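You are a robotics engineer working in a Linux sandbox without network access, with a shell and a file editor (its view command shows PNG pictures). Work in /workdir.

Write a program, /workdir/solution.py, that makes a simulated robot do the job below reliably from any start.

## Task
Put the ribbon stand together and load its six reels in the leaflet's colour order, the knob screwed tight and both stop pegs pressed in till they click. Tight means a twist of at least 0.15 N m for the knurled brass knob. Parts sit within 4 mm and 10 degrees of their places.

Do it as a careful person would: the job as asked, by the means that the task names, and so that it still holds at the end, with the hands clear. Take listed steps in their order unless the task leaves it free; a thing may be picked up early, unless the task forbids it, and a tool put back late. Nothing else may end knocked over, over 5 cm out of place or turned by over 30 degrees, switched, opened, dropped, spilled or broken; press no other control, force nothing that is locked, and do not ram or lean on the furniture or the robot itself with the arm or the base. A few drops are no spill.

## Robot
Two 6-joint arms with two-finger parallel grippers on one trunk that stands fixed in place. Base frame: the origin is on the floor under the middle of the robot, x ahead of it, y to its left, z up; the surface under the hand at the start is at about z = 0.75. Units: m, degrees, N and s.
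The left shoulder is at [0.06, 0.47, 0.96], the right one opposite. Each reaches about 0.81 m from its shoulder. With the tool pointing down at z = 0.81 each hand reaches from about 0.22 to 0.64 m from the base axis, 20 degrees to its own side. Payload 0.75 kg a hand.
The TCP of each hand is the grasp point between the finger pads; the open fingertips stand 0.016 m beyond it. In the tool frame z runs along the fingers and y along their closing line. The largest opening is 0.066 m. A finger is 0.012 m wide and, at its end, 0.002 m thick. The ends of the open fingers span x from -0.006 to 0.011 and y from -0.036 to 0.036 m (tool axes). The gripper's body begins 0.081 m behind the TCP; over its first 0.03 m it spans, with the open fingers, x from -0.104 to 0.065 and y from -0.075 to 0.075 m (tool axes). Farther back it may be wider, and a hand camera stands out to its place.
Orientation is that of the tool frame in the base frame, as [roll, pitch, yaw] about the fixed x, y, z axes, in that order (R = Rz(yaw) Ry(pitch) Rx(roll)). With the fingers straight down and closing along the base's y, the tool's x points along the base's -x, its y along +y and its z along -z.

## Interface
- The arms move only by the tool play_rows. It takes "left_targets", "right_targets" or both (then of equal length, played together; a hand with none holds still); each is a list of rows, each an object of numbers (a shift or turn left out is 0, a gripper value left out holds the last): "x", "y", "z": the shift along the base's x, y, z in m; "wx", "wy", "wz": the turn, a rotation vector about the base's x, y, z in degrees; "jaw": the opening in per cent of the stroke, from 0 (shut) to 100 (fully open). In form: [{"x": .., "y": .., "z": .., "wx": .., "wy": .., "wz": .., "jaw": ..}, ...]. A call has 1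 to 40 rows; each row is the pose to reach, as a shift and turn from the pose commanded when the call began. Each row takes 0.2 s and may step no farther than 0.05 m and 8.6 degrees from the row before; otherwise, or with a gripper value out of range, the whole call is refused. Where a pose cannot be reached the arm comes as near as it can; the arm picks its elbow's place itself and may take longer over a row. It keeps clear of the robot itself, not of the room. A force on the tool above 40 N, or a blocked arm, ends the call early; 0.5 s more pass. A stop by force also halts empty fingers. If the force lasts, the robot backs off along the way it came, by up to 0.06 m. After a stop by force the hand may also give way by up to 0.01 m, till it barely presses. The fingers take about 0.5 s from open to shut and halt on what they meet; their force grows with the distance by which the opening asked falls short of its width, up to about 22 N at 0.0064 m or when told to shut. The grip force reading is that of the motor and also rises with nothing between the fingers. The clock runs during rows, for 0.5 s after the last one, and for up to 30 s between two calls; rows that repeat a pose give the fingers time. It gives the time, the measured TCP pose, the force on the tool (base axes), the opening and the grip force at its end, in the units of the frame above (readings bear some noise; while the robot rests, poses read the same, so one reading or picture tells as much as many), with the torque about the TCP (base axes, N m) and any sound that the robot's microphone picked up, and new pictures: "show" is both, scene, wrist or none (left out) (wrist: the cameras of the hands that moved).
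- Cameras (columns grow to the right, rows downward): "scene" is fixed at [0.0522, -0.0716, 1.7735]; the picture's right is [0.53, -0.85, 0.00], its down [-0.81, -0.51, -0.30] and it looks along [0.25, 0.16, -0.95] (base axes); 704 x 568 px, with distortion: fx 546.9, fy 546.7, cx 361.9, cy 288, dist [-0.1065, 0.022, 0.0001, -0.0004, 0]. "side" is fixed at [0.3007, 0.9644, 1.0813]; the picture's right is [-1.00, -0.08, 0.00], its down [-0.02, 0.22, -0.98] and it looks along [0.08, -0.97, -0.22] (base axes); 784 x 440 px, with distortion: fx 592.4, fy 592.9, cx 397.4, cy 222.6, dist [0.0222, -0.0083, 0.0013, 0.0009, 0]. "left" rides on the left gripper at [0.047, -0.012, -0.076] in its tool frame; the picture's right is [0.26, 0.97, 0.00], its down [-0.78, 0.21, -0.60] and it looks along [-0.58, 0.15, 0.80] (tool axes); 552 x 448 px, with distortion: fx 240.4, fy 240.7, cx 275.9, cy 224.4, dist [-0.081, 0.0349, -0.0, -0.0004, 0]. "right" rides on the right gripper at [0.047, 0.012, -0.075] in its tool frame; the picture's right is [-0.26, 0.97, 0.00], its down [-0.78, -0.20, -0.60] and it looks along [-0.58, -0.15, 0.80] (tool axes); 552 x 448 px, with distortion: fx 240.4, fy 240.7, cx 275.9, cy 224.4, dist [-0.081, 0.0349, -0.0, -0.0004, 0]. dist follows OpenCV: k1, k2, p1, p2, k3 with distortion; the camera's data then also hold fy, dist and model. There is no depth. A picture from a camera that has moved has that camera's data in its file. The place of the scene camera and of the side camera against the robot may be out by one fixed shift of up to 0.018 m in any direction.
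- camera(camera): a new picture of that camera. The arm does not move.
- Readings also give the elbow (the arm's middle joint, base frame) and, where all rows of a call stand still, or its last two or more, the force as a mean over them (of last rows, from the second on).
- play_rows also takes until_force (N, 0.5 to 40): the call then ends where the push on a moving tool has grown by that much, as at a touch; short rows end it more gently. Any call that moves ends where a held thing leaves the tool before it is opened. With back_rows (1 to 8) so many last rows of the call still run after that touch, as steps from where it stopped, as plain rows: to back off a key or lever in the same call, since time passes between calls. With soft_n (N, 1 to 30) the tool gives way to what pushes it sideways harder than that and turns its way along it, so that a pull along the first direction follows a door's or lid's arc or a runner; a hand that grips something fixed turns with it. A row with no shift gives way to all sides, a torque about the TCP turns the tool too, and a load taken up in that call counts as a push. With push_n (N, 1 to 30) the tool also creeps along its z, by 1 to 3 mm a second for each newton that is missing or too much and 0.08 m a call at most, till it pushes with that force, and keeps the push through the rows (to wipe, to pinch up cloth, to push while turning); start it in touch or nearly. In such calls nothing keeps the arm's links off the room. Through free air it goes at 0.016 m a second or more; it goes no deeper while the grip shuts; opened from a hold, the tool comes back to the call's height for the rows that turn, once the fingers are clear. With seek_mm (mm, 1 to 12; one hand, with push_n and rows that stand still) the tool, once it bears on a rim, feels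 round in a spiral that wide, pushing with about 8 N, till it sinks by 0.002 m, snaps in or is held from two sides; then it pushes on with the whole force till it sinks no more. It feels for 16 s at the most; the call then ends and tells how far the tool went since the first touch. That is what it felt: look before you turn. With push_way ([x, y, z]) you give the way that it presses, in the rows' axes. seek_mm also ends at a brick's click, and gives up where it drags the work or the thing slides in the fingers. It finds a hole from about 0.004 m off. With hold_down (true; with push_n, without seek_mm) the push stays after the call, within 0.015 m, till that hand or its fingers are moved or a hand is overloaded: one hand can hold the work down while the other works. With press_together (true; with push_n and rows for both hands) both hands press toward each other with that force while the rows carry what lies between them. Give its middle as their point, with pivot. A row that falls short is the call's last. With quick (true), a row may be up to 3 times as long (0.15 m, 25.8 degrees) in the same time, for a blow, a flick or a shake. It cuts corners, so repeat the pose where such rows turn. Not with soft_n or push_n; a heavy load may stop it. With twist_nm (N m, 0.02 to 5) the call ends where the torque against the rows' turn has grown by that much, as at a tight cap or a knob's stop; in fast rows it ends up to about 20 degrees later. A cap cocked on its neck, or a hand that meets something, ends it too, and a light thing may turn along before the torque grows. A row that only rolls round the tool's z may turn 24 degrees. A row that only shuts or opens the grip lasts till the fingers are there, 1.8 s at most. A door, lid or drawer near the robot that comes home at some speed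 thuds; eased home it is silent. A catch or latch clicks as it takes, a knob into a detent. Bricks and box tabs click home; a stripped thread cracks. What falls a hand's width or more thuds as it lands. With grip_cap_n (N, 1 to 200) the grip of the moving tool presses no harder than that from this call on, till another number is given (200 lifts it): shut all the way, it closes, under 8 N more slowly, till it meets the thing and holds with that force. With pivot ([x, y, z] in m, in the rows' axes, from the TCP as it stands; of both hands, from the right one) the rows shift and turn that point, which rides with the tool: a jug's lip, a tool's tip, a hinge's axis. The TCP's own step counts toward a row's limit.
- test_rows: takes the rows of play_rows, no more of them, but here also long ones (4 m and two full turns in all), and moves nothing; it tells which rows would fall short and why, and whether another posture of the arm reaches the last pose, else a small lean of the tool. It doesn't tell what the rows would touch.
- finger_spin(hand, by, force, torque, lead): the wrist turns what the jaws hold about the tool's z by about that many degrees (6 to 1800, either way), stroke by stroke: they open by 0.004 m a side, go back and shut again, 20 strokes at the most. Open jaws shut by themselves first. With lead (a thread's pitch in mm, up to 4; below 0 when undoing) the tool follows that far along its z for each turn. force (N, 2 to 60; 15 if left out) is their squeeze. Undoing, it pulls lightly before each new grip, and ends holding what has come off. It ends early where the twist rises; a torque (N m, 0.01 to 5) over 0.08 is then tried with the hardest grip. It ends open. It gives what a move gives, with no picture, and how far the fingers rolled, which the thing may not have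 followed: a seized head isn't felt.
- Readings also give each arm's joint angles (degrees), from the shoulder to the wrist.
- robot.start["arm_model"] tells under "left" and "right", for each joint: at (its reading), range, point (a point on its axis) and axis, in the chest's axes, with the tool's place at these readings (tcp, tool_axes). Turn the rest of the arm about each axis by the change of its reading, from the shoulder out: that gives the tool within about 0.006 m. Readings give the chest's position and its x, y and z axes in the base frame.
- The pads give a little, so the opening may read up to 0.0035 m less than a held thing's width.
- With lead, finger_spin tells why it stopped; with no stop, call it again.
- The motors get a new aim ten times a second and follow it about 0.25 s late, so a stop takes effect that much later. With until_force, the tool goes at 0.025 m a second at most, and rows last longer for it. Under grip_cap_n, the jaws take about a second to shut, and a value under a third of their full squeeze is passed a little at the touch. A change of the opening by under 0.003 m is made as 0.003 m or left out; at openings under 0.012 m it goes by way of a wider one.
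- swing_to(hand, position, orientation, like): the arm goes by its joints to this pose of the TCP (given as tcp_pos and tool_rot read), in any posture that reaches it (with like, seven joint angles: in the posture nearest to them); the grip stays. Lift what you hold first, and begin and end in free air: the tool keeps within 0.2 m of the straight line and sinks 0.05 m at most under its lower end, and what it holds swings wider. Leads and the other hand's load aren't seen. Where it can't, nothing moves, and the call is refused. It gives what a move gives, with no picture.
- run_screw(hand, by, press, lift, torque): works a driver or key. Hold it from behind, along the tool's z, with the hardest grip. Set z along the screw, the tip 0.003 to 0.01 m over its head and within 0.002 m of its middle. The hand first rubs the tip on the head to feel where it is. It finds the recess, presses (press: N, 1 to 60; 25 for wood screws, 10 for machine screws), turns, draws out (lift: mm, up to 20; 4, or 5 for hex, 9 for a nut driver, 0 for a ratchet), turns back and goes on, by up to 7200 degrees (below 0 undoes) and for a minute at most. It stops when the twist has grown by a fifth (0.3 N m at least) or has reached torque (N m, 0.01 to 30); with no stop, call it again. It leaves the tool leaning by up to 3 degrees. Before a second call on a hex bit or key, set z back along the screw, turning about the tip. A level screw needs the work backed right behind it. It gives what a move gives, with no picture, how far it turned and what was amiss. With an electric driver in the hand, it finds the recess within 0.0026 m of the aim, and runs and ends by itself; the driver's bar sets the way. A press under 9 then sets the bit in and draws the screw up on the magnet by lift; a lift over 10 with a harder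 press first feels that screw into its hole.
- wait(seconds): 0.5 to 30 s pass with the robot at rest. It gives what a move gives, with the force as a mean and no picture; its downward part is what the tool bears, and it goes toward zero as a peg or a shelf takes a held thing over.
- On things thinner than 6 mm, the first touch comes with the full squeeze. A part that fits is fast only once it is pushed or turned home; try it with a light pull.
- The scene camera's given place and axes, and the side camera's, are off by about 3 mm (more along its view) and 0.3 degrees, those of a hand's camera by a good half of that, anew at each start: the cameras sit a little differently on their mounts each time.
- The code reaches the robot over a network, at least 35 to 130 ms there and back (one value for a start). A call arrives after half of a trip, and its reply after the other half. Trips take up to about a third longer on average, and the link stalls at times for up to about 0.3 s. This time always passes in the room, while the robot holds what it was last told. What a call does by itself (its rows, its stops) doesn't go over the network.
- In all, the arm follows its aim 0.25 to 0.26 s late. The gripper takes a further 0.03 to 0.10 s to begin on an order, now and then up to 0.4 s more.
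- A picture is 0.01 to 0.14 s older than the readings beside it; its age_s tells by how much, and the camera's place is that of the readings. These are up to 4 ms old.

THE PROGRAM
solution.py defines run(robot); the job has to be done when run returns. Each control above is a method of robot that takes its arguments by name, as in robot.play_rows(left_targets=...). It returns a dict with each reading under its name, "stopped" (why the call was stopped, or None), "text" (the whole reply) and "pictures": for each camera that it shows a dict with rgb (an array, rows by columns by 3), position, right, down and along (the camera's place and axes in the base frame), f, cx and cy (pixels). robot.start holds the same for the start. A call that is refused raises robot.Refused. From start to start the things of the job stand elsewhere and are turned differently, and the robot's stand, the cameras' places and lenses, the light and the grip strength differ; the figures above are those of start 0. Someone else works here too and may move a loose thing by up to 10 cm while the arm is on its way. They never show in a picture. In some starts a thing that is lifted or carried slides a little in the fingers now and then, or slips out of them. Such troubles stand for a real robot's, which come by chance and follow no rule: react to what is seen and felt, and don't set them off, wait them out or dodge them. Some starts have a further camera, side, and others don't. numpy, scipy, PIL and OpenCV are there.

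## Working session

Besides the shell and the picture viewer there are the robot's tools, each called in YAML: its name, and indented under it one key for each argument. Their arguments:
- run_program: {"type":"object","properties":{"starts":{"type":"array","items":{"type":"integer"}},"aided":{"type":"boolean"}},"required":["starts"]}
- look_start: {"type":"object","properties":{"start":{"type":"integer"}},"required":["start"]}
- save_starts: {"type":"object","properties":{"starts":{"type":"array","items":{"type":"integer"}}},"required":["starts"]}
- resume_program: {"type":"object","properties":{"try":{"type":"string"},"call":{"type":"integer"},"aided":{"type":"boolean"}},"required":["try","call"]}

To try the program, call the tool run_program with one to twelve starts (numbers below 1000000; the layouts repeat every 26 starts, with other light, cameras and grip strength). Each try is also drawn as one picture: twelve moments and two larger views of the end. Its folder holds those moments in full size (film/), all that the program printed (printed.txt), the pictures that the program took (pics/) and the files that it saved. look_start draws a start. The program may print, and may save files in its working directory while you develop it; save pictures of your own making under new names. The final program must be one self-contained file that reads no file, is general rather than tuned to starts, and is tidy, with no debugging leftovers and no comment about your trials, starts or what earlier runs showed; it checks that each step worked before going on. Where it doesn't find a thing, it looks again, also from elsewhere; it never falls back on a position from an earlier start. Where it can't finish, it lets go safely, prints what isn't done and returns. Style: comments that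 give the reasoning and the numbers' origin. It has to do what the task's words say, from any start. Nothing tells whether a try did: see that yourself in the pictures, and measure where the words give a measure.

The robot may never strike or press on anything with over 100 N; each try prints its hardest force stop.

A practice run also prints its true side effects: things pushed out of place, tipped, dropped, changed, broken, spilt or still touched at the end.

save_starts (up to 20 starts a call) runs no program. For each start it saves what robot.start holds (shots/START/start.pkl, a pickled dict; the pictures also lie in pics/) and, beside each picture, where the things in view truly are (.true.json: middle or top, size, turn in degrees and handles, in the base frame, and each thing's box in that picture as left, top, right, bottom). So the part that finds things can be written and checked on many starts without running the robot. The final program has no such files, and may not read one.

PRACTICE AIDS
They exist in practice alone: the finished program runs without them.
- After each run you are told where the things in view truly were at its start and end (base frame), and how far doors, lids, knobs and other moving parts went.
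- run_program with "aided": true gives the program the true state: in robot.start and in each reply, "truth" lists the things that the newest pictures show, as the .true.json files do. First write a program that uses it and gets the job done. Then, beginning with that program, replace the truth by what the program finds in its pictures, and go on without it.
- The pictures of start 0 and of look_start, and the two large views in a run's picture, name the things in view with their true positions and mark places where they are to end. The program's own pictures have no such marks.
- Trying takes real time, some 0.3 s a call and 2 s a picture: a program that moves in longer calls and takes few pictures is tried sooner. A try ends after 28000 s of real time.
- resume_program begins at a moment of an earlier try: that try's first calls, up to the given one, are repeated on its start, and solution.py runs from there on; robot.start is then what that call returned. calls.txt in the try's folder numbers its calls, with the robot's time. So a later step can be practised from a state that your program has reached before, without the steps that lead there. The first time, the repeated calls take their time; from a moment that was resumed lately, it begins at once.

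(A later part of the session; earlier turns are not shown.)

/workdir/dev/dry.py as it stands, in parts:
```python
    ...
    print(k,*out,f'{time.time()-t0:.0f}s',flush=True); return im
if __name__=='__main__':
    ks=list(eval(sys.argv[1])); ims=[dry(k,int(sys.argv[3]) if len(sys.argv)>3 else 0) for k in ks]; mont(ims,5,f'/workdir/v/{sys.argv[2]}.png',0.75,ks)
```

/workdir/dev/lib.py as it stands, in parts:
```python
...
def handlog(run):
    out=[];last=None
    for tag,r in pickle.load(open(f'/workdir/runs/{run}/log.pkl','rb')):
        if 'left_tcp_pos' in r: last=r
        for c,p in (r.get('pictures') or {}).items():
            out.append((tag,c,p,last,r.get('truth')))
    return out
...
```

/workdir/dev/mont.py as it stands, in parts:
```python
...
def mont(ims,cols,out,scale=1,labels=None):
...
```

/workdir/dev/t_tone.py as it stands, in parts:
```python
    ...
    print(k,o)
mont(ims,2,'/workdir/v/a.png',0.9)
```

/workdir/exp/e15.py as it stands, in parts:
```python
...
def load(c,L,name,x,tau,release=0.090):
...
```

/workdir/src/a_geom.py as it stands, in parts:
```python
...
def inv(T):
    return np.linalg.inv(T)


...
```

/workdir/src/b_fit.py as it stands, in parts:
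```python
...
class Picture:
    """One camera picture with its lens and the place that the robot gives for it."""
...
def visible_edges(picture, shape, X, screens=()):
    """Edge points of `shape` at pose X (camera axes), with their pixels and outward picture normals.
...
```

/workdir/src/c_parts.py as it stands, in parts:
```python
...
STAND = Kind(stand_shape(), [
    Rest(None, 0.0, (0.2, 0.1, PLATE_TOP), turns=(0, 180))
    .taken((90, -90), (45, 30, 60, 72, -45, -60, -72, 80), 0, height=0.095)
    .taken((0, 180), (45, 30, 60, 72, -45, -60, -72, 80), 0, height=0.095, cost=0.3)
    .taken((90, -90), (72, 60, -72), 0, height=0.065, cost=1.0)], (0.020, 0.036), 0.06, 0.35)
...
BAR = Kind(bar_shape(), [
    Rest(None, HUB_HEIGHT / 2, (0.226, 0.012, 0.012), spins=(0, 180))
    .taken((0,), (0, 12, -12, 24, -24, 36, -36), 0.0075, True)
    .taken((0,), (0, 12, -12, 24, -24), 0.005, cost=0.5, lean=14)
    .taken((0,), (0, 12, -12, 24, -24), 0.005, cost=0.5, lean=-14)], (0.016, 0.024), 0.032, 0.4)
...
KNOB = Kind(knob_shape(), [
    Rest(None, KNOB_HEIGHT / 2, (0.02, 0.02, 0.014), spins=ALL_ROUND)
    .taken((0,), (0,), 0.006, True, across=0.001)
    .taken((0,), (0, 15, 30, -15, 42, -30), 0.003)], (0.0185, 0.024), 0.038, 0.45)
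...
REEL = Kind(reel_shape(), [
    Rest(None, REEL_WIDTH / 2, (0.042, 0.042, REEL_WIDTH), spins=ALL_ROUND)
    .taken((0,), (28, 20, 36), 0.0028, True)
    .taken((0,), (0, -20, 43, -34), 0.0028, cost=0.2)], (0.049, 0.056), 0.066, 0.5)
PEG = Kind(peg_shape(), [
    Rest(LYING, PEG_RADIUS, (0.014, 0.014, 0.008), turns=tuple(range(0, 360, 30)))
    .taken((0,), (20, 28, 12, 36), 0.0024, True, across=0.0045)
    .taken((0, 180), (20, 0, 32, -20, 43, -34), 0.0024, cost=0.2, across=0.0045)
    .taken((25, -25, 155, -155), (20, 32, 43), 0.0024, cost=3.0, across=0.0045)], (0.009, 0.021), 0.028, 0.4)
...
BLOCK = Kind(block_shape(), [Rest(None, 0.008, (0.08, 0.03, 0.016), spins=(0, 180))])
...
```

```bash
cd /workdir; cut -c1-190 runs/030_start24/log.txt; echo; cut -c1-190 runs/030_start13/log.txt | grep -v '    find' | head -90
```

```text
   1    4.4   travel left 1 miss [ 0.7 -1.6 -2.7] q [-19.4 -15.  100.5  -0.5  84.6   0.3]
   2    8.9   travel right 1 miss [-0.9  0.7 -3.7] q [-19.6 -15.1 100.8  -0.6  84.5   0.4]
   3    8.9     find stand True [484.8 204.6 748.8] 0 pic 3
   3    8.9     find purple reel True [352.8 126.2 762.4] 0 pic 3
   3    8.9     find blue reel True [548.2 430.1 762.3] 0 pic 3
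   3    8.9     find green reel True [ 352.1 -108.3  762.4] 0 pic 3
   3    8.9     find yellow reel True [316.2 358.9 762.5] 0 pic 3
   3    8.9     find pink reel True [532.  -24.6 762.6] 0 pic 3
   3    8.9     find red reel True [ 515.2 -124.7  762.5] 0 pic 3
   3    8.9     find cross bar True [249.3   0.6 757.5] 0 pic 3
   3    8.9     find spare block True [336.3  23.4 757.6] 0 pic 3
   3    8.9     find knob True [398.9  60.6 758.5] 0 pic 3
   3    8.9     find stop peg True [455.8  24.2 756.4] 0 pic 3
   3    8.9     find stop peg True [429.7 -95.5 756.5] 0 pic 3
   3    8.9 survey ['stand off 13', 'purple reel off 13', 'green reel off 14', 'pink reel off 13', 'red reel off 13', 'cross bar off 15', 'knob off 14', 'stop peg off 15']
   4   19.4   travel left 1 miss [ 0.8  0.1 -3. ] q [ 35.3  -8.1 119.2  -0.2  69.4  10.3]
   6   22.0   travel left 1 miss [ 0.7 -0.9 -4.7] q [ 68.4   8.2 105.7 -20.4  48.4  79.8]
   9   28.6   travel left 2 miss [ 1.   0.2 -2.1] q [  35.1   30.1   64.1    0.2   85.3 -129.8]
  11   32.0   travel left 1 miss [ 1.1 -0.2 -2. ] q [ 13.3  12.   99.3  31.9  64.6 -99.6]
  14   39.2   travel left 2 miss [ 0.6 -0.4 -4.8] q [ 16.4  13.7 110.3  66.1  59.7  67.9]
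  16   43.8   travel left 1 miss [-0.1  1.  -0.5] q [-19.9 -15.1 100.2  -0.5  84.7  -0.1]
  17   47.1   travel right 1 miss [-0.3  0.2 -3.4] q [ 35.5  -8.2 119.4  -0.2  69.3  10.9]
  19   49.8   travel right 1 miss [ 1.   2.  -3.4] q [ 68.5   8.4 105.1 -20.4  48.9  79.7]
  22   56.4   travel right 2 miss [ 0.4  1.  -1.6] q [  35.3   30.    64.1    0.    85.2 -129.8]
  24   59.8   travel right 1 miss [-2.2  0.  -4.8] q [  13.3   11.6  100.5   32.3   63.8 -100.4]
  27   66.8   travel right 2 miss [ 0.  -0.5 -5.1] q [ 16.3  13.5 110.5  65.9  59.6  67.6]
  28   66.8     find stand True [495.7 206.  748.6] 0 pic 3
  28   66.8     find purple reel True [363.9 127.5 762.4] 0 pic 3
  28   66.8     find blue reel True [558.9 431.5 762.3] 0 pic 3
  28   66.8     find green reel True [ 363.5 -106.7  762.4] 0 pic 3
  28   66.8     find yellow reel True [327.1 360.1 762.4] 0 pic 3
  28   66.8     find pink reel True [543.  -23.1 762.5] 0 pic 3
  28   66.8     find red reel True [ 526.4 -123.1  762.4] 0 pic 3
  28   66.8     find cross bar True [260.7   2.  757.4] 0 pic 3
  28   66.8     find spare block True [347.5  24.9 757.6] 0 pic 3
  28   66.8     find knob True [410.1  61.8 758.5] 0 pic 3
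  28   66.8     find stop peg True [466.8  25.7 756.4] 0 pic 3
  28   66.8     find stop peg True [439.2 -94.4 756.5] 0 pic 3
  28   66.8 survey []
  28   66.8     find stand True [495.7 205.9 748.8] 0 pic 3
  28   66.8     find purple reel True [363.8 127.5 762.4] 0 pic 3
  28   66.8     find blue reel True [559.  431.4 762.4] 0 pic 3
  28   66.8     find green reel True [ 363.2 -106.8  762.4] 0 pic 3
  28   66.8     find yellow reel True [327.1 360.1 762.4] 0 pic 3
  28   66.8     find pink reel True [542.9 -23.3 762.6] 0 pic 3
  28   66.8     find red reel True [ 526.1 -123.3  762.4] 0 pic 3
  28   66.8     find cross bar True [260.5   2.  757.4] 0 pic 3
  28   66.8     find spare block True [347.3  24.9 757.7] 0 pic 3
  28   66.8     find knob True [409.9  61.8 758.5] 0 pic 3
  28   66.8     find stop peg True [466.7  25.6 756.4] 0 pic 3
  28   66.8     find stop peg True [439.2 -94.5 756.5] 0 pic 3
  28   66.8 survey []
  28   66.8 calibrated [array([-1. , -0.7,  0.7,  2.8,  0.3, -2.7]), array([-1.7, -1. ,  1.3,  4.3, -0.6, -1.6])] [array([ 0.4,  0.4, -0.9]), array([ 1.6, -1.1, -2.3])] ['purple', 'blue', 'g
  28   66.8 === STEP cross bar cpu 43
  29  101.2   travel right 1 miss [-1.4 -0.1 -3.3] q [-19.7 -15.2 100.8  -0.6  84.5   0.2]
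  30  101.2 survey []
  30  101.2 PICK stand left tilt 45 cost 0.5 at [495.7 205.9 748.8] final False
  32  108.9   travel left 2 miss [ 1.2 -0.9 -2.5] q [  10.1   32.6   85.6   45.3   70.  -108.3]
  33  108.9     fit watch stand pic 33 share 0.96 n 292 off [-0.1 -1.9  1.2] [ 0.4 -0.2  0.3]
  36  112.3   settle True 3 [0.7 1.2 0.7] 0.3 q [  13.5   34.8   87.    47.8   65.4 -109.2]
  37  112.3     fit watch stand pic 37 share 0.91 n 266 off [0.4 1.3 0.5] [ 0.4 -0.2  0.1]
  40  115.4   settle True 3 [ 0.5 -0.5  0. ] 0.3 q [  16.2   37.3   87.1   49.6   61.9 -109.6]
  41  117.0   jaw (0.0, 4) 0.0338
  43  119.1     fit measure_hold stand pic 43 share 0.86 n 214 off [0.7 0.9 0.2] [-0.2 -0.3  0.2]
  43  119.1   held stand 0.0338 [ 0.6  0.5 -1.8] [-0.4 -0.1  0.1]
  43  119.1 PUT stand [430. 300. 750.] 65
  44  121.6   travel left 1 miss [ -3.3   3.4 -10.6] q [   6.5   26.6   97.7   38.8   78.7 -123.3]
  45  121.6     fit measure_hold stand pic 45 share 0.86 n 217 off [0.  0.1 0. ] [ 0.1 -0.   0. ]
  49  126.6   jaw (0.06,) 0.0598
  52  134.9   travel left 2 miss [-1.8 -0.6  1.6] q [-19.8 -15.2  99.8  -0.4  85.6   0.3]
  53  134.9 survey []
  53  134.9 PICK cross bar left tilt 0 cost 0.8 at [260.5   2.  757.4] final True
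  55  141.9   travel left 2 miss [ 1.6 -2.   2.8] q [ 68.   39.5  72.2  -2.9  67.4 -23.5]
  56  141.9     fit watch cross bar pic 56 share 1.00 n 208 off [2.4 0.9 1.9] [-0.4  0.  -0. ]
  61  146.9   settle True 5 [ 0.4 -0.4  0.4] 0.1 q [ 67.8  43.2  73.8  -2.9  62.8 -23.7]
  62  146.9     fit watch cross bar pic 62 share 0.99 n 213 off [0.1 0.2 0.9] [-0.2 -0.   0. ]
  65  150.1   settle True 3 [-0.5  0.2  0.1] 0.2 q [ 67.7  45.9  74.9  -2.6  58.9 -23.9]
  66  151.6   jaw (0.0, 4) 0.0192
  68  153.8     fit measure_hold cross bar pic 68 share 0.97 n 175 off [-0.   0.2  0.6] [-0.  -0.2 -0. ]
  68  153.8   held cross bar 0.0192 [-0.2 -0.  -0.9] [-0.2 -0.   0. ]
  69  157.3   travel left 1 miss [ 2.6  0.5 -1.1] q [ 25.6  13.   96.2  -2.7  70.6 -87.7]
  70  157.3     fit measure_hold cross bar pic 70 share 0.87 n 146 off [0.1 0.2 0.3] [0.1 0.  0. ]
  70  157.3     fit watch stand pic 70 share 0.99 n 165 off [-0.6  1.4  0.5] [ 0.4 -0.2 -0.2]
  70  157.3   sight cross bar [  1.7  -3.3 177.7] z[ 0.1  0.  57.3] x[-57.3  -0.1   0.1] TRUE [  0.4  -3.1 176. ] y-180 t0
  72  159.0     fit measure_hold cross bar pic 72 share 0.95 n 162 off [-0.1 -0.2 -0.3] [-0.1  0.1 -0. ]
  72  159.0     fit watch stand pic 72 share 0.92 n 126 off [ 0.4  0.8 -1.2] [ 0.4 -0.2 -0. ]
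  72  159.0   sight cross bar [  1.2 -21.9 161. ] z[ 0.2 -0.1 57.3] x[-57.3  -0.1   0.2] TRUE [  0.3 -21.9 158. ] y-180 t0
  74  161.1     fit measure_hold cross bar pic 74 share 0.95 n 165 off [0.1 0.2 0.4] [ 0.1 -0.2  0. ]
  74  161.1     fit watch stand pic 74 share 0.94 n 191 off [0.2 0.9 1.6] [ 0.2 -0.1 -0. ]
  74  161.1   sight cross bar [  0.5  23.  160.2] z[-0.2  0.3 57.3] x[-57.3  -0.3  -0.2] TRUE [ -0.7  22.8 159. ] y-180 t0
  83  168.9   settle True 9 [0.  0.1 0.2] 0.2 q [ 25.8  14.3  99.4  -2.7  66.4 -87.5]
  84  170.4   advance lag [-0.5  0.3  0.1] F [1.5 0.7 4.8]
  85  172.8   advance lag [ 1.  -0.1  5.8] F [-2.2  1.2 15.8]
  86  172.8     fit measure_hold cross bar pic 86 share 0.86 n 135 off [-0.1 -0.  -0.7] [-0.   0.1  0.2]
  86  172.8     fit watch stand pic 86 share 0.96 n 211 off [1.1 0.7 0.4] [ 0.2 -0.   0. ]
  86  172.8   sight cross bar [ -0.4  -0.2 124.6] z[-0.2  0.3 57.3] x[-57.3   0.   -0.2] TRUE [ -0.9  -0.4 123. ] y-180 t0
  88  175.1   jaw (0.032,) 0.0322
  89  180.7   >> play_rows ['stopped in row 21 (left hand): the force on the tool passed its limit at 40 N (the readings are from after the stop); the commanded pose is now the measured one'
  90  181.4 !!! cross bar: the left arm was stopped: stopped in row 21 (left hand): the force on the tool passed its limit at 40 N (the readings are from after the stop); the commanded pose 
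  90  181.4 === STEP cross bar cpu 48
  92  187.7   travel left 2 miss [-2.5 -0.3  1.8] q [-20.2 -15.6 100.2   0.2  85.2  -0.3]
  93  187.7 survey []
  93  187.7 Traceback (most recent call last):
  File "solution.py", line 2344, in run
    if robot.start.get("t", 1) == 0: return _run(robot)
                                            ~~~~^^^^^^^
  File "solution.py", line 2223, in run
    job.attempt(steps[0].name, partial(job.do, steps))
    ~~~~~~~~~~~^^^^^^^^^^^^^^^^^^^^^^^^^^^^^^^^^^^^^^^
  File "solution.py", line 2180, in attempt
    return work()
  File "solution.py", line 2287, in new
    n = D.n; r = old(self, *a, **k)
                 ~~~^^^^^^^^^^^^^^^
  File "solution.py", line 2205, in do
    steps[0].work()
    ~~~~~~~~~~~~~^^
  File "solution.py", line 1961, in fit_bar
    arm, turn = self.fetch(bar, BAR_WAY)
                ~~~~~~~~~~^^^^^^^^^^^^^^
  File "solution.py", line 1837, in fetch
    cost, end = planner.best_turn(arm, way, part.local)
                ~~~~~~~~~~~~~~~~~^^^^^^^^^^^^^^^^^^^^^^
  File "solution.py", line 1624, in best_turn
    costs = self.way_costs(arm, way, part, self.cell.stand.pose, self.cell.obstacles(*self.assembly()))
  File "solution.py", line 1620, in way_costs
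    return arm.strain(stands[..., None, None, :, :] @ way.poses @ inv(part), way.kind.opening, obstacles) + way.costs
           ^^^^^^^^^^
AttributeError: 'Thing' object has no attribute 'strain'


   1    4.0   travel left 1 miss [ 0.3 -2.3 -3. ] q [-19.3 -15.  100.6  -0.4  84.7   0.5]
   2    8.1   travel right 1 miss [-1.   1.2 -6.2] q [-19.6 -15.1 101.2  -0.3  84.3   0.2]
   3    8.1 survey []
   4   19.0   travel left 1 miss [-1.2 -0.4 -4.2] q [ 35.6  -8.2 119.6  -0.1  69.2  10.8]
   6   21.8   travel left 1 miss [ 0.2 -1.2 -1.8] q [ 68.5   8.  105.4 -20.4  48.8  79.9]
   9   28.7   travel left 2 miss [ 1.2 -1.  -1.3] q [  35.3   30.2   63.7   -0.1   85.5 -129.5]
  11   32.4   travel left 1 miss [ 0.2 -0.6 -1.7] q [ 13.3  11.8  99.6  32.2  64.5 -99.9]
  14   39.6   travel left 2 miss [ 1.4 -1.1 -3. ] q [ 16.5  13.6 110.   65.9  59.6  68.2]
  16   44.4   travel left 1 miss [ 0.6 -1.2 -0.8] q [-19.5 -14.8  99.9  -0.4  85.2   0.5]
  17   48.1   travel right 1 miss [-0.7  0.7 -4.9] q [ 35.6  -8.  119.6  -0.1  69.1  11. ]
  19   50.9   travel right 1 miss [ 0.5  1.4 -4.9] q [ 68.5   8.3 105.6 -20.6  48.4  80.1]
  22   57.8   travel right 2 miss [-0.6 -0.8 -3.5] q [  35.2   29.7   65.     0.1   84.7 -129.7]
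  24   61.4   travel right 1 miss [ 0.4 -0.9 -1.6] q [ 13.1  11.7  99.6  32.   64.5 -99.9]
  27   68.7   travel right 2 miss [-0.3  0.4 -5. ] q [ 16.5  13.5 110.5  65.8  59.4  68.2]
  28   68.7 survey []
  28   68.7 survey []
  28   68.7 calibrated [array([-0.6, -0.3,  0.2, -0.9,  1.3,  3.5]), array([ 1.2, -0.2,  0.1, -1.1, -2.4, -2.3])] [array([ 1.1, -1.6, -1.2]), array([-1.1, -1.5, -1.8])] ['purple', 'blue', 'g
  28   68.7 === STEP cross bar cpu 43
  29  103.3   travel right 1 miss [ 0.4  1.2 -1.2] q [-19.4 -15.1 100.3  -0.7  84.7   0.4]
  30  103.3 survey []
  30  103.3 PICK cross bar left tilt 0 cost 0.0 at [271.9  88.5 758.1] final True
  31  108.9   travel left 1 miss [ 0.1 -3.1 -1.6] q [ 61.9  27.   95.2   0.7  56.3 -13.4]
  32  108.9     fit watch cross bar pic 32 share 1.00 n 209 off [-0.1  0.5  0. ] [-0.5 -0.6  0.3]
  35  112.7   settle True 3 [ 0.7 -0.5  0.7] 0.4 q [ 61.6  30.7  97.4   0.7  50.4 -13.6]
  36  112.7     fit watch cross bar pic 36 share 0.99 n 213 off [0.1 0.1 0.4] [-0.3 -0.8  0. ]
  39  116.1   settle True 3 [-0.5 -0.2  1.1] 0.3 q [ 61.6  34.3  97.7   1.   46.9 -13.8]
  40  117.8   jaw (0.0, 4) 0.0192
  42  120.1     fit measure_hold cross bar pic 42 share 0.95 n 175 off [ 0.2 -0.2  0.6] [-0.6 -0.3  0.2]
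  42  120.1   held cross bar 0.0192 [0.2 0.1 0.1] [-0.1 -0.6 -0.2]
  43  123.7   travel left 1 miss [ 1.8  0.2 -0.5] q [ 42.4  37.1  57.2   0.5  85.1 -59.4]
  44  123.7     fit measure_hold cross bar pic 44 share 0.91 n 158 off [-0.1  0.4  0.7] [0.3 0.  0. ]
  44  123.7     fit watch stand pic 44 share 0.98 n 209 off [-1.3  1.   0.2] [-0.  -0.4  0.5]
  44  123.7   sight cross bar [ -0.    4.1 179. ] z[ 0.3  0.3 57.3] x[57.3 -0.3 -0.3] TRUE [  0.4   4.1 176. ] y-180 t0
  46  125.7     fit measure_hold cross bar pic 46 share 0.96 n 169 off [ 0.  -0.3 -0.6] [-0.2  0.   0. ]
  46  125.7     fit watch stand pic 46 share 0.95 n 189 off [ 1.1 -0.3  1.3] [-0.3 -0.4 -0.4]
  46  125.7   sight cross bar [  0.2  22.5 159.1] z[-0.1 -0.1 57.3] x[57.3  0.6  0.1] TRUE [ -0.1  22.2 158. ] y-180 t0
  48  127.9     fit measure_hold cross bar pic 48 share 0.93 n 167 off [-0.   0.3  0.6] [ 0.2 -0.1 -0. ]
  48  127.9     fit watch stand pic 48 share 0.76 n 182 off [ 1.4 -0.3 -2. ] [ 0.1 -0.1  0.4]
  48  127.9   sight cross bar [ -1.8 -22.2 163.8] z[ 0.2 -0.1 57.3] x[57.3 -0.5 -0.2] TRUE [ -1.  -21.4 160. ] y179 t0
  57  136.7   settle True 9 [-0.1  0.2  0.1] 0.1 q [ 42.5  36.6  62.9   0.7  79.4 -59.2]
  58  138.4   advance lag [-0.4  1.2 -3.5] F [-5.   5.3  0.4]
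  59  140.7 !!! cross bar: the cross bar does not go on
  61  143.6 === STEP cross bar cpu 45
  63  151.7   travel left 2 miss [ 1.  -1.2 -1. ] q [-19.8 -14.7  99.8   0.   85.2   0.3]
  64  151.7 survey []
  66  160.2   travel left 2 miss [0.9 1.1 0.7] q [ 42.3  35.9  59.    0.9  84.  -58.9]
  67  160.2     fit measure_hold cross bar pic 67 share 0.93 n 162 off [ 0.1 -0.1 -0. ] [ 0.2 -0.3  0. ]
  67  160.2     fit watch stand pic 67 share 0.96 n 198 off [ 0.5 -0.2 -0.3] [-0.  -0.4  0.2]
  67  160.2   sight cross bar [ -1.3   1.3 180. ] z[ 0.1 -0.2 57.3] x[57.3  0.2 -0.1] TRUE [ -1.1   0.9 177. ] y-180 t0
  69  162.2     fit measure_hold cross bar pic 69 share 0.96 n 169 off [-0.  -0.3 -0.5] [-0.2  0.2 -0. ]
  69  162.2     fit watch stand pic 69 share 0.91 n 182 off [ 1.  -0.2  3.3] [-0.6 -0.2 -0.3]
  69  162.2   sight cross bar [  1.9  20.6 157.9] z[-0.2  0.  57.3] x[57.3  0.2  0.2] TRUE [  1.2  20.4 158. ] y-180 t0
  71  164.5     fit measure_hold cross bar pic 71 share 0.93 n 167 off [-0.   0.3  0.5] [ 0.2 -0.2 -0. ]
  71  164.5     fit watch stand pic 71 share 0.75 n 178 off [ 1.1 -1.2 -3.7] [ 0.1 -0.2  0.4]
  71  164.5   sight cross bar [ -0.6 -23.3 165. ] z[ 0.2 -0.2 57.3] x[57.3 -0.4 -0.2] TRUE [  0.2 -23.2 162. ] y-180 t0
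  74  167.8   settle True 3 [-0.3 -0.1 -0.5] 0.3 q [ 42.3  36.9  62.2   1.2  80.1 -59.5]
  75  169.4   advance lag [ 0.5  0.  -1.3] F [ 0.7 -1.1  3.6]
  76  171.7 !!! cross bar: the cross bar does not go on
  78  174.8 === STEP cross bar cpu 46
  80  182.9   travel left 2 miss [ 0.7 -0.4 -1.4] q [-20.  -14.8 100.1   0.1  84.9  -0.1]
  81  182.9 survey []
  83  191.4   travel left 2 miss [0.4 0.2 1.6] q [ 42.3  35.9  58.6   1.   84.4 -59. ]
  84  191.4     fit measure_hold cross bar pic 84 share 0.92 n 159 off [0.  0.1 0.3] [ 0.3 -0.3  0. ]
  84  191.4     fit watch stand pic 84 share 0.97 n 201 off [ 0.4 -0.2 -1.1] [ 0.1 -0.4  0.1]
  84  191.4   sight cross bar [ -0.8   0.9 182.1] z[ 0.3 -0.4 57.3] x[57.3  0.1 -0.3] TRUE [ -0.1   1.  179. ] y-180 t0
  86  193.4     fit measure_hold cross bar pic 86 share 0.95 n 168 off [-0.  -0.3 -0.5] [-0.2  0.1  0. ]
  86  193.4     fit watch stand pic 86 share 0.96 n 192 off [ 0.9 -0.2  1.2] [-0.3 -0.4 -0.4]
  86  193.4   sight cross bar [  0.9  22.8 159.3] z[-0.2  0.  57.3] x[57.3  0.2  0.2] TRUE [  0.9  22.3 158. ] y-180 t0
  88  195.7     fit measure_hold cross bar pic 88 share 0.95 n 167 off [-0.   0.2  0.4] [ 0.2  0.1 -0. ]
  88  195.7     fit watch stand pic 88 share 0.76 n 180 off [ 1.4 -0.9 -2.3] [ 0.  -0.2  0.3]
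  88  195.7   sight cross bar [ -2.  -21.9 163.9] z[ 0.2 -0.2 57.3] x[57.3 -0.2 -0.2] TRUE [ -1.  -21.4 160. ] y-180 t0
  95  202.7   settle True 7 [ 0.1 -0.2 -0.3] 0.4 q [ 42.4  36.8  62.7   1.   79.5 -59.1]
  96  204.3   advance lag [ 0.2  0.6 -3.1] F [-0.7  1.5  1.7]
  97  206.6 !!! cross bar: the cross bar does not go on
  99  209.8 === STEP cross bar cpu 46
 101  217.9   travel left 2 miss [-0.3 -0.5 -0.9] q [-20.2 -15.  100.1   0.4  85.1  -0.1]
 102  217.9 survey []
 104  226.4   travel left 2 miss [ 1.7  0.7 -1.1] q [ 42.1  36.2  59.    1.5  83.8 -59.6]
 105  226.4     fit measure_hold cross bar pic 105 share 0.93 n 161 off [-0.   0.2 -2.5] [ 0.5  0.5 -0.2]
 105  226.4     fit watch stand pic 105 share 0.97 n 205 off [ 0.8 -0.1 -0.6] [-0.  -0.5  0.2]
 105  226.4   sight cross bar [ -1.1   1.8 175.9] z[ 0.3  0.6 57.3] x[57.3 -0.2 -0.3] TRUE [ -0.1   1.  173. ] y-180 t1
 107  228.3     fit measure_hold cross bar pic 107 share 0.95 n 168 off [ 0.  -0.3 -0.6] [-0.2  0.2 -0. ]
 107  228.3     fit watch stand pic 107 share 0.92 n 185 off [ 0.6 -0.4  1.5] [-0.2 -0.3 -0.4]
 107  228.3   sight cross bar [  1.1  22.2 158. ] z[-0.4  0.1 57.3] x[57.3  0.2  0.4] TRUE [  1.   21.4 157. ] y-180 t0
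 109  230.6     fit measure_hold cross bar pic 109 share 0.94 n 167 off [-0.   0.2  0.4] [ 0.2 -0.1 -0. ]
 109  230.6     fit watch stand pic 109 share 0.75 n 183 off [ 1.8 -0.6 -2.2] [ 0.  -0.1  0.4]
 109  230.6   sight cross bar [ -1.3 -23.8 164.6] z[ 0.  -0.3 57.3] x[57.3 -0.3 -0. ] TRUE [ -0.8 -23.3 161. ] y-180 t1
 114  235.8   settle True 5 [0.4 0.1 0.2] 0.3 q [ 42.3  35.9  63.6   1.3  78.4 -59.5]
 115  237.5   advance lag [-1.1  0.2  0.8] F [ 2.5 -1.1  3.2]
 116  240.0   advance lag [-0.1  0.4  4.8] F [ 3.9 -3.5 16.4]
```

```bash
cd /workdir; cat > dev/show.py <<'E'
from lib import *
KINDS=[STAND]+[REEL]*6+[BAR,BLOCK,KNOB,PEG,PEG]
def fits(run):
    f=open(f'/workdir/runs/{run}/ov/fits.pkl','rb'); out=[]
    while True:
        try: r=pickle.load(f)
        except Exception: break
        out.append(dict(zip('no who name idx raw place hidden guesses spread reach axes pose others own'.split(),r)))
    return out
def picture(run,r):
    rgb=cv2.imread(f'/workdir/runs/{run}/ov/{r["no"]:04d}.png')[:,:,::-1]; P=Picture({**r['raw'],'rgb':rgb}); P.place=r['place']
    P.hidden=np.unpackbits(r['hidden'])[:P.hidden.size].reshape(P.hidden.shape)>0; return P
def bodies(r,T=None):
    T=r['pose'] if T is None else T
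    return [(KINDS[i].shape,T@inv(r['own'])@W if rides else W) for i,W,rides in r['others'] if i>=0]
def draw(run,no,zoom=2,box=None,F=None):
    rs=[r for r in (F or fits(run)) if r['no']==no]; P=picture(run,rs[0])
    im=cv2.resize(P.rgb.astype(np.uint8)[:,:,::-1],None,fx=zoom,fy=zoom,interpolation=cv2.INTER_CUBIC); allp=[]
    for k,r in enumerate(rs):
        P=picture(run,r); ic=inv(P.place)
        _,px,n,st,w=visible_edges(P,KINDS[r['idx']].shape,ic@r['pose'],[(s,ic@W) for s,W in bodies(r)]); allp.append(px)
        for p in px: cv2.circle(im,tuple(map(int,np.rint((p+0.5)*zoom-0.5))),1 if zoom>2.5 else 0,[(0,255,0),(255,255,0),(255,0,255),(0,255,255)][k%4],-1)
    if box=='auto':
        p=np.vstack(allp); box=[*np.maximum(p.min(0)-15,0),*(p.max(0)+15)] if len(p) else None
    if box is not None: b=(np.array(box)*zoom).astype(int); im=im[b[1]:b[3],b[0]:b[2]]
    return im
if __name__=='__main__':
    # show.py zoom cols box run:no,no ...
    zoom=float(sys.argv[1]); box=None if sys.argv[3]=='-' else 'auto' if sys.argv[3]=='auto' else eval(sys.argv[3]); ims=[]; tags=[]
    for a in sys.argv[4:]:
        run,nos=a.split(':'); run=glob.glob('/workdir/runs/'+run.replace('_','_start'))[0].split('/')[-1]; F=fits(run)
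        for no in nos.split(','): ims.append(draw(run,int(no),zoom,box,F)); tags.append(f'{run[9:]}:{no}')
    mont(ims,int(sys.argv[2]),'/workdir/v/a.png',1.0,tags)
E
cat dev/mont.py; cd dev; python3 show.py 1.6 2 - 030_13:46,48 030_24:72,86
```

```text
import sys,cv2,numpy as np
def mont(ims,cols,out,scale=1,labels=None):
    ims=[cv2.resize(i,None,fx=scale,fy=scale,interpolation=cv2.INTER_CUBIC if scale>1 else cv2.INTER_AREA) if scale!=1 else i.copy() for i in ims]
    h=max(i.shape[0] for i in ims);w=max(i.shape[1] for i in ims)
    rows=(len(ims)+cols-1)//cols
    M=np.zeros((rows*h,cols*w,3),np.uint8)
    for k,i in enumerate(ims):
        r,c=divmod(k,cols);M[r*h:r*h+i.shape[0],c*w:c*w+i.shape[1]]=i
        if labels: cv2.putText(M,str(labels[k]),(c*w+3,r*h+15),cv2.FONT_HERSHEY_SIMPLEX,0.5,(0,255,255),1,cv2.LINE_AA)
    cv2.imwrite(out,M)
```

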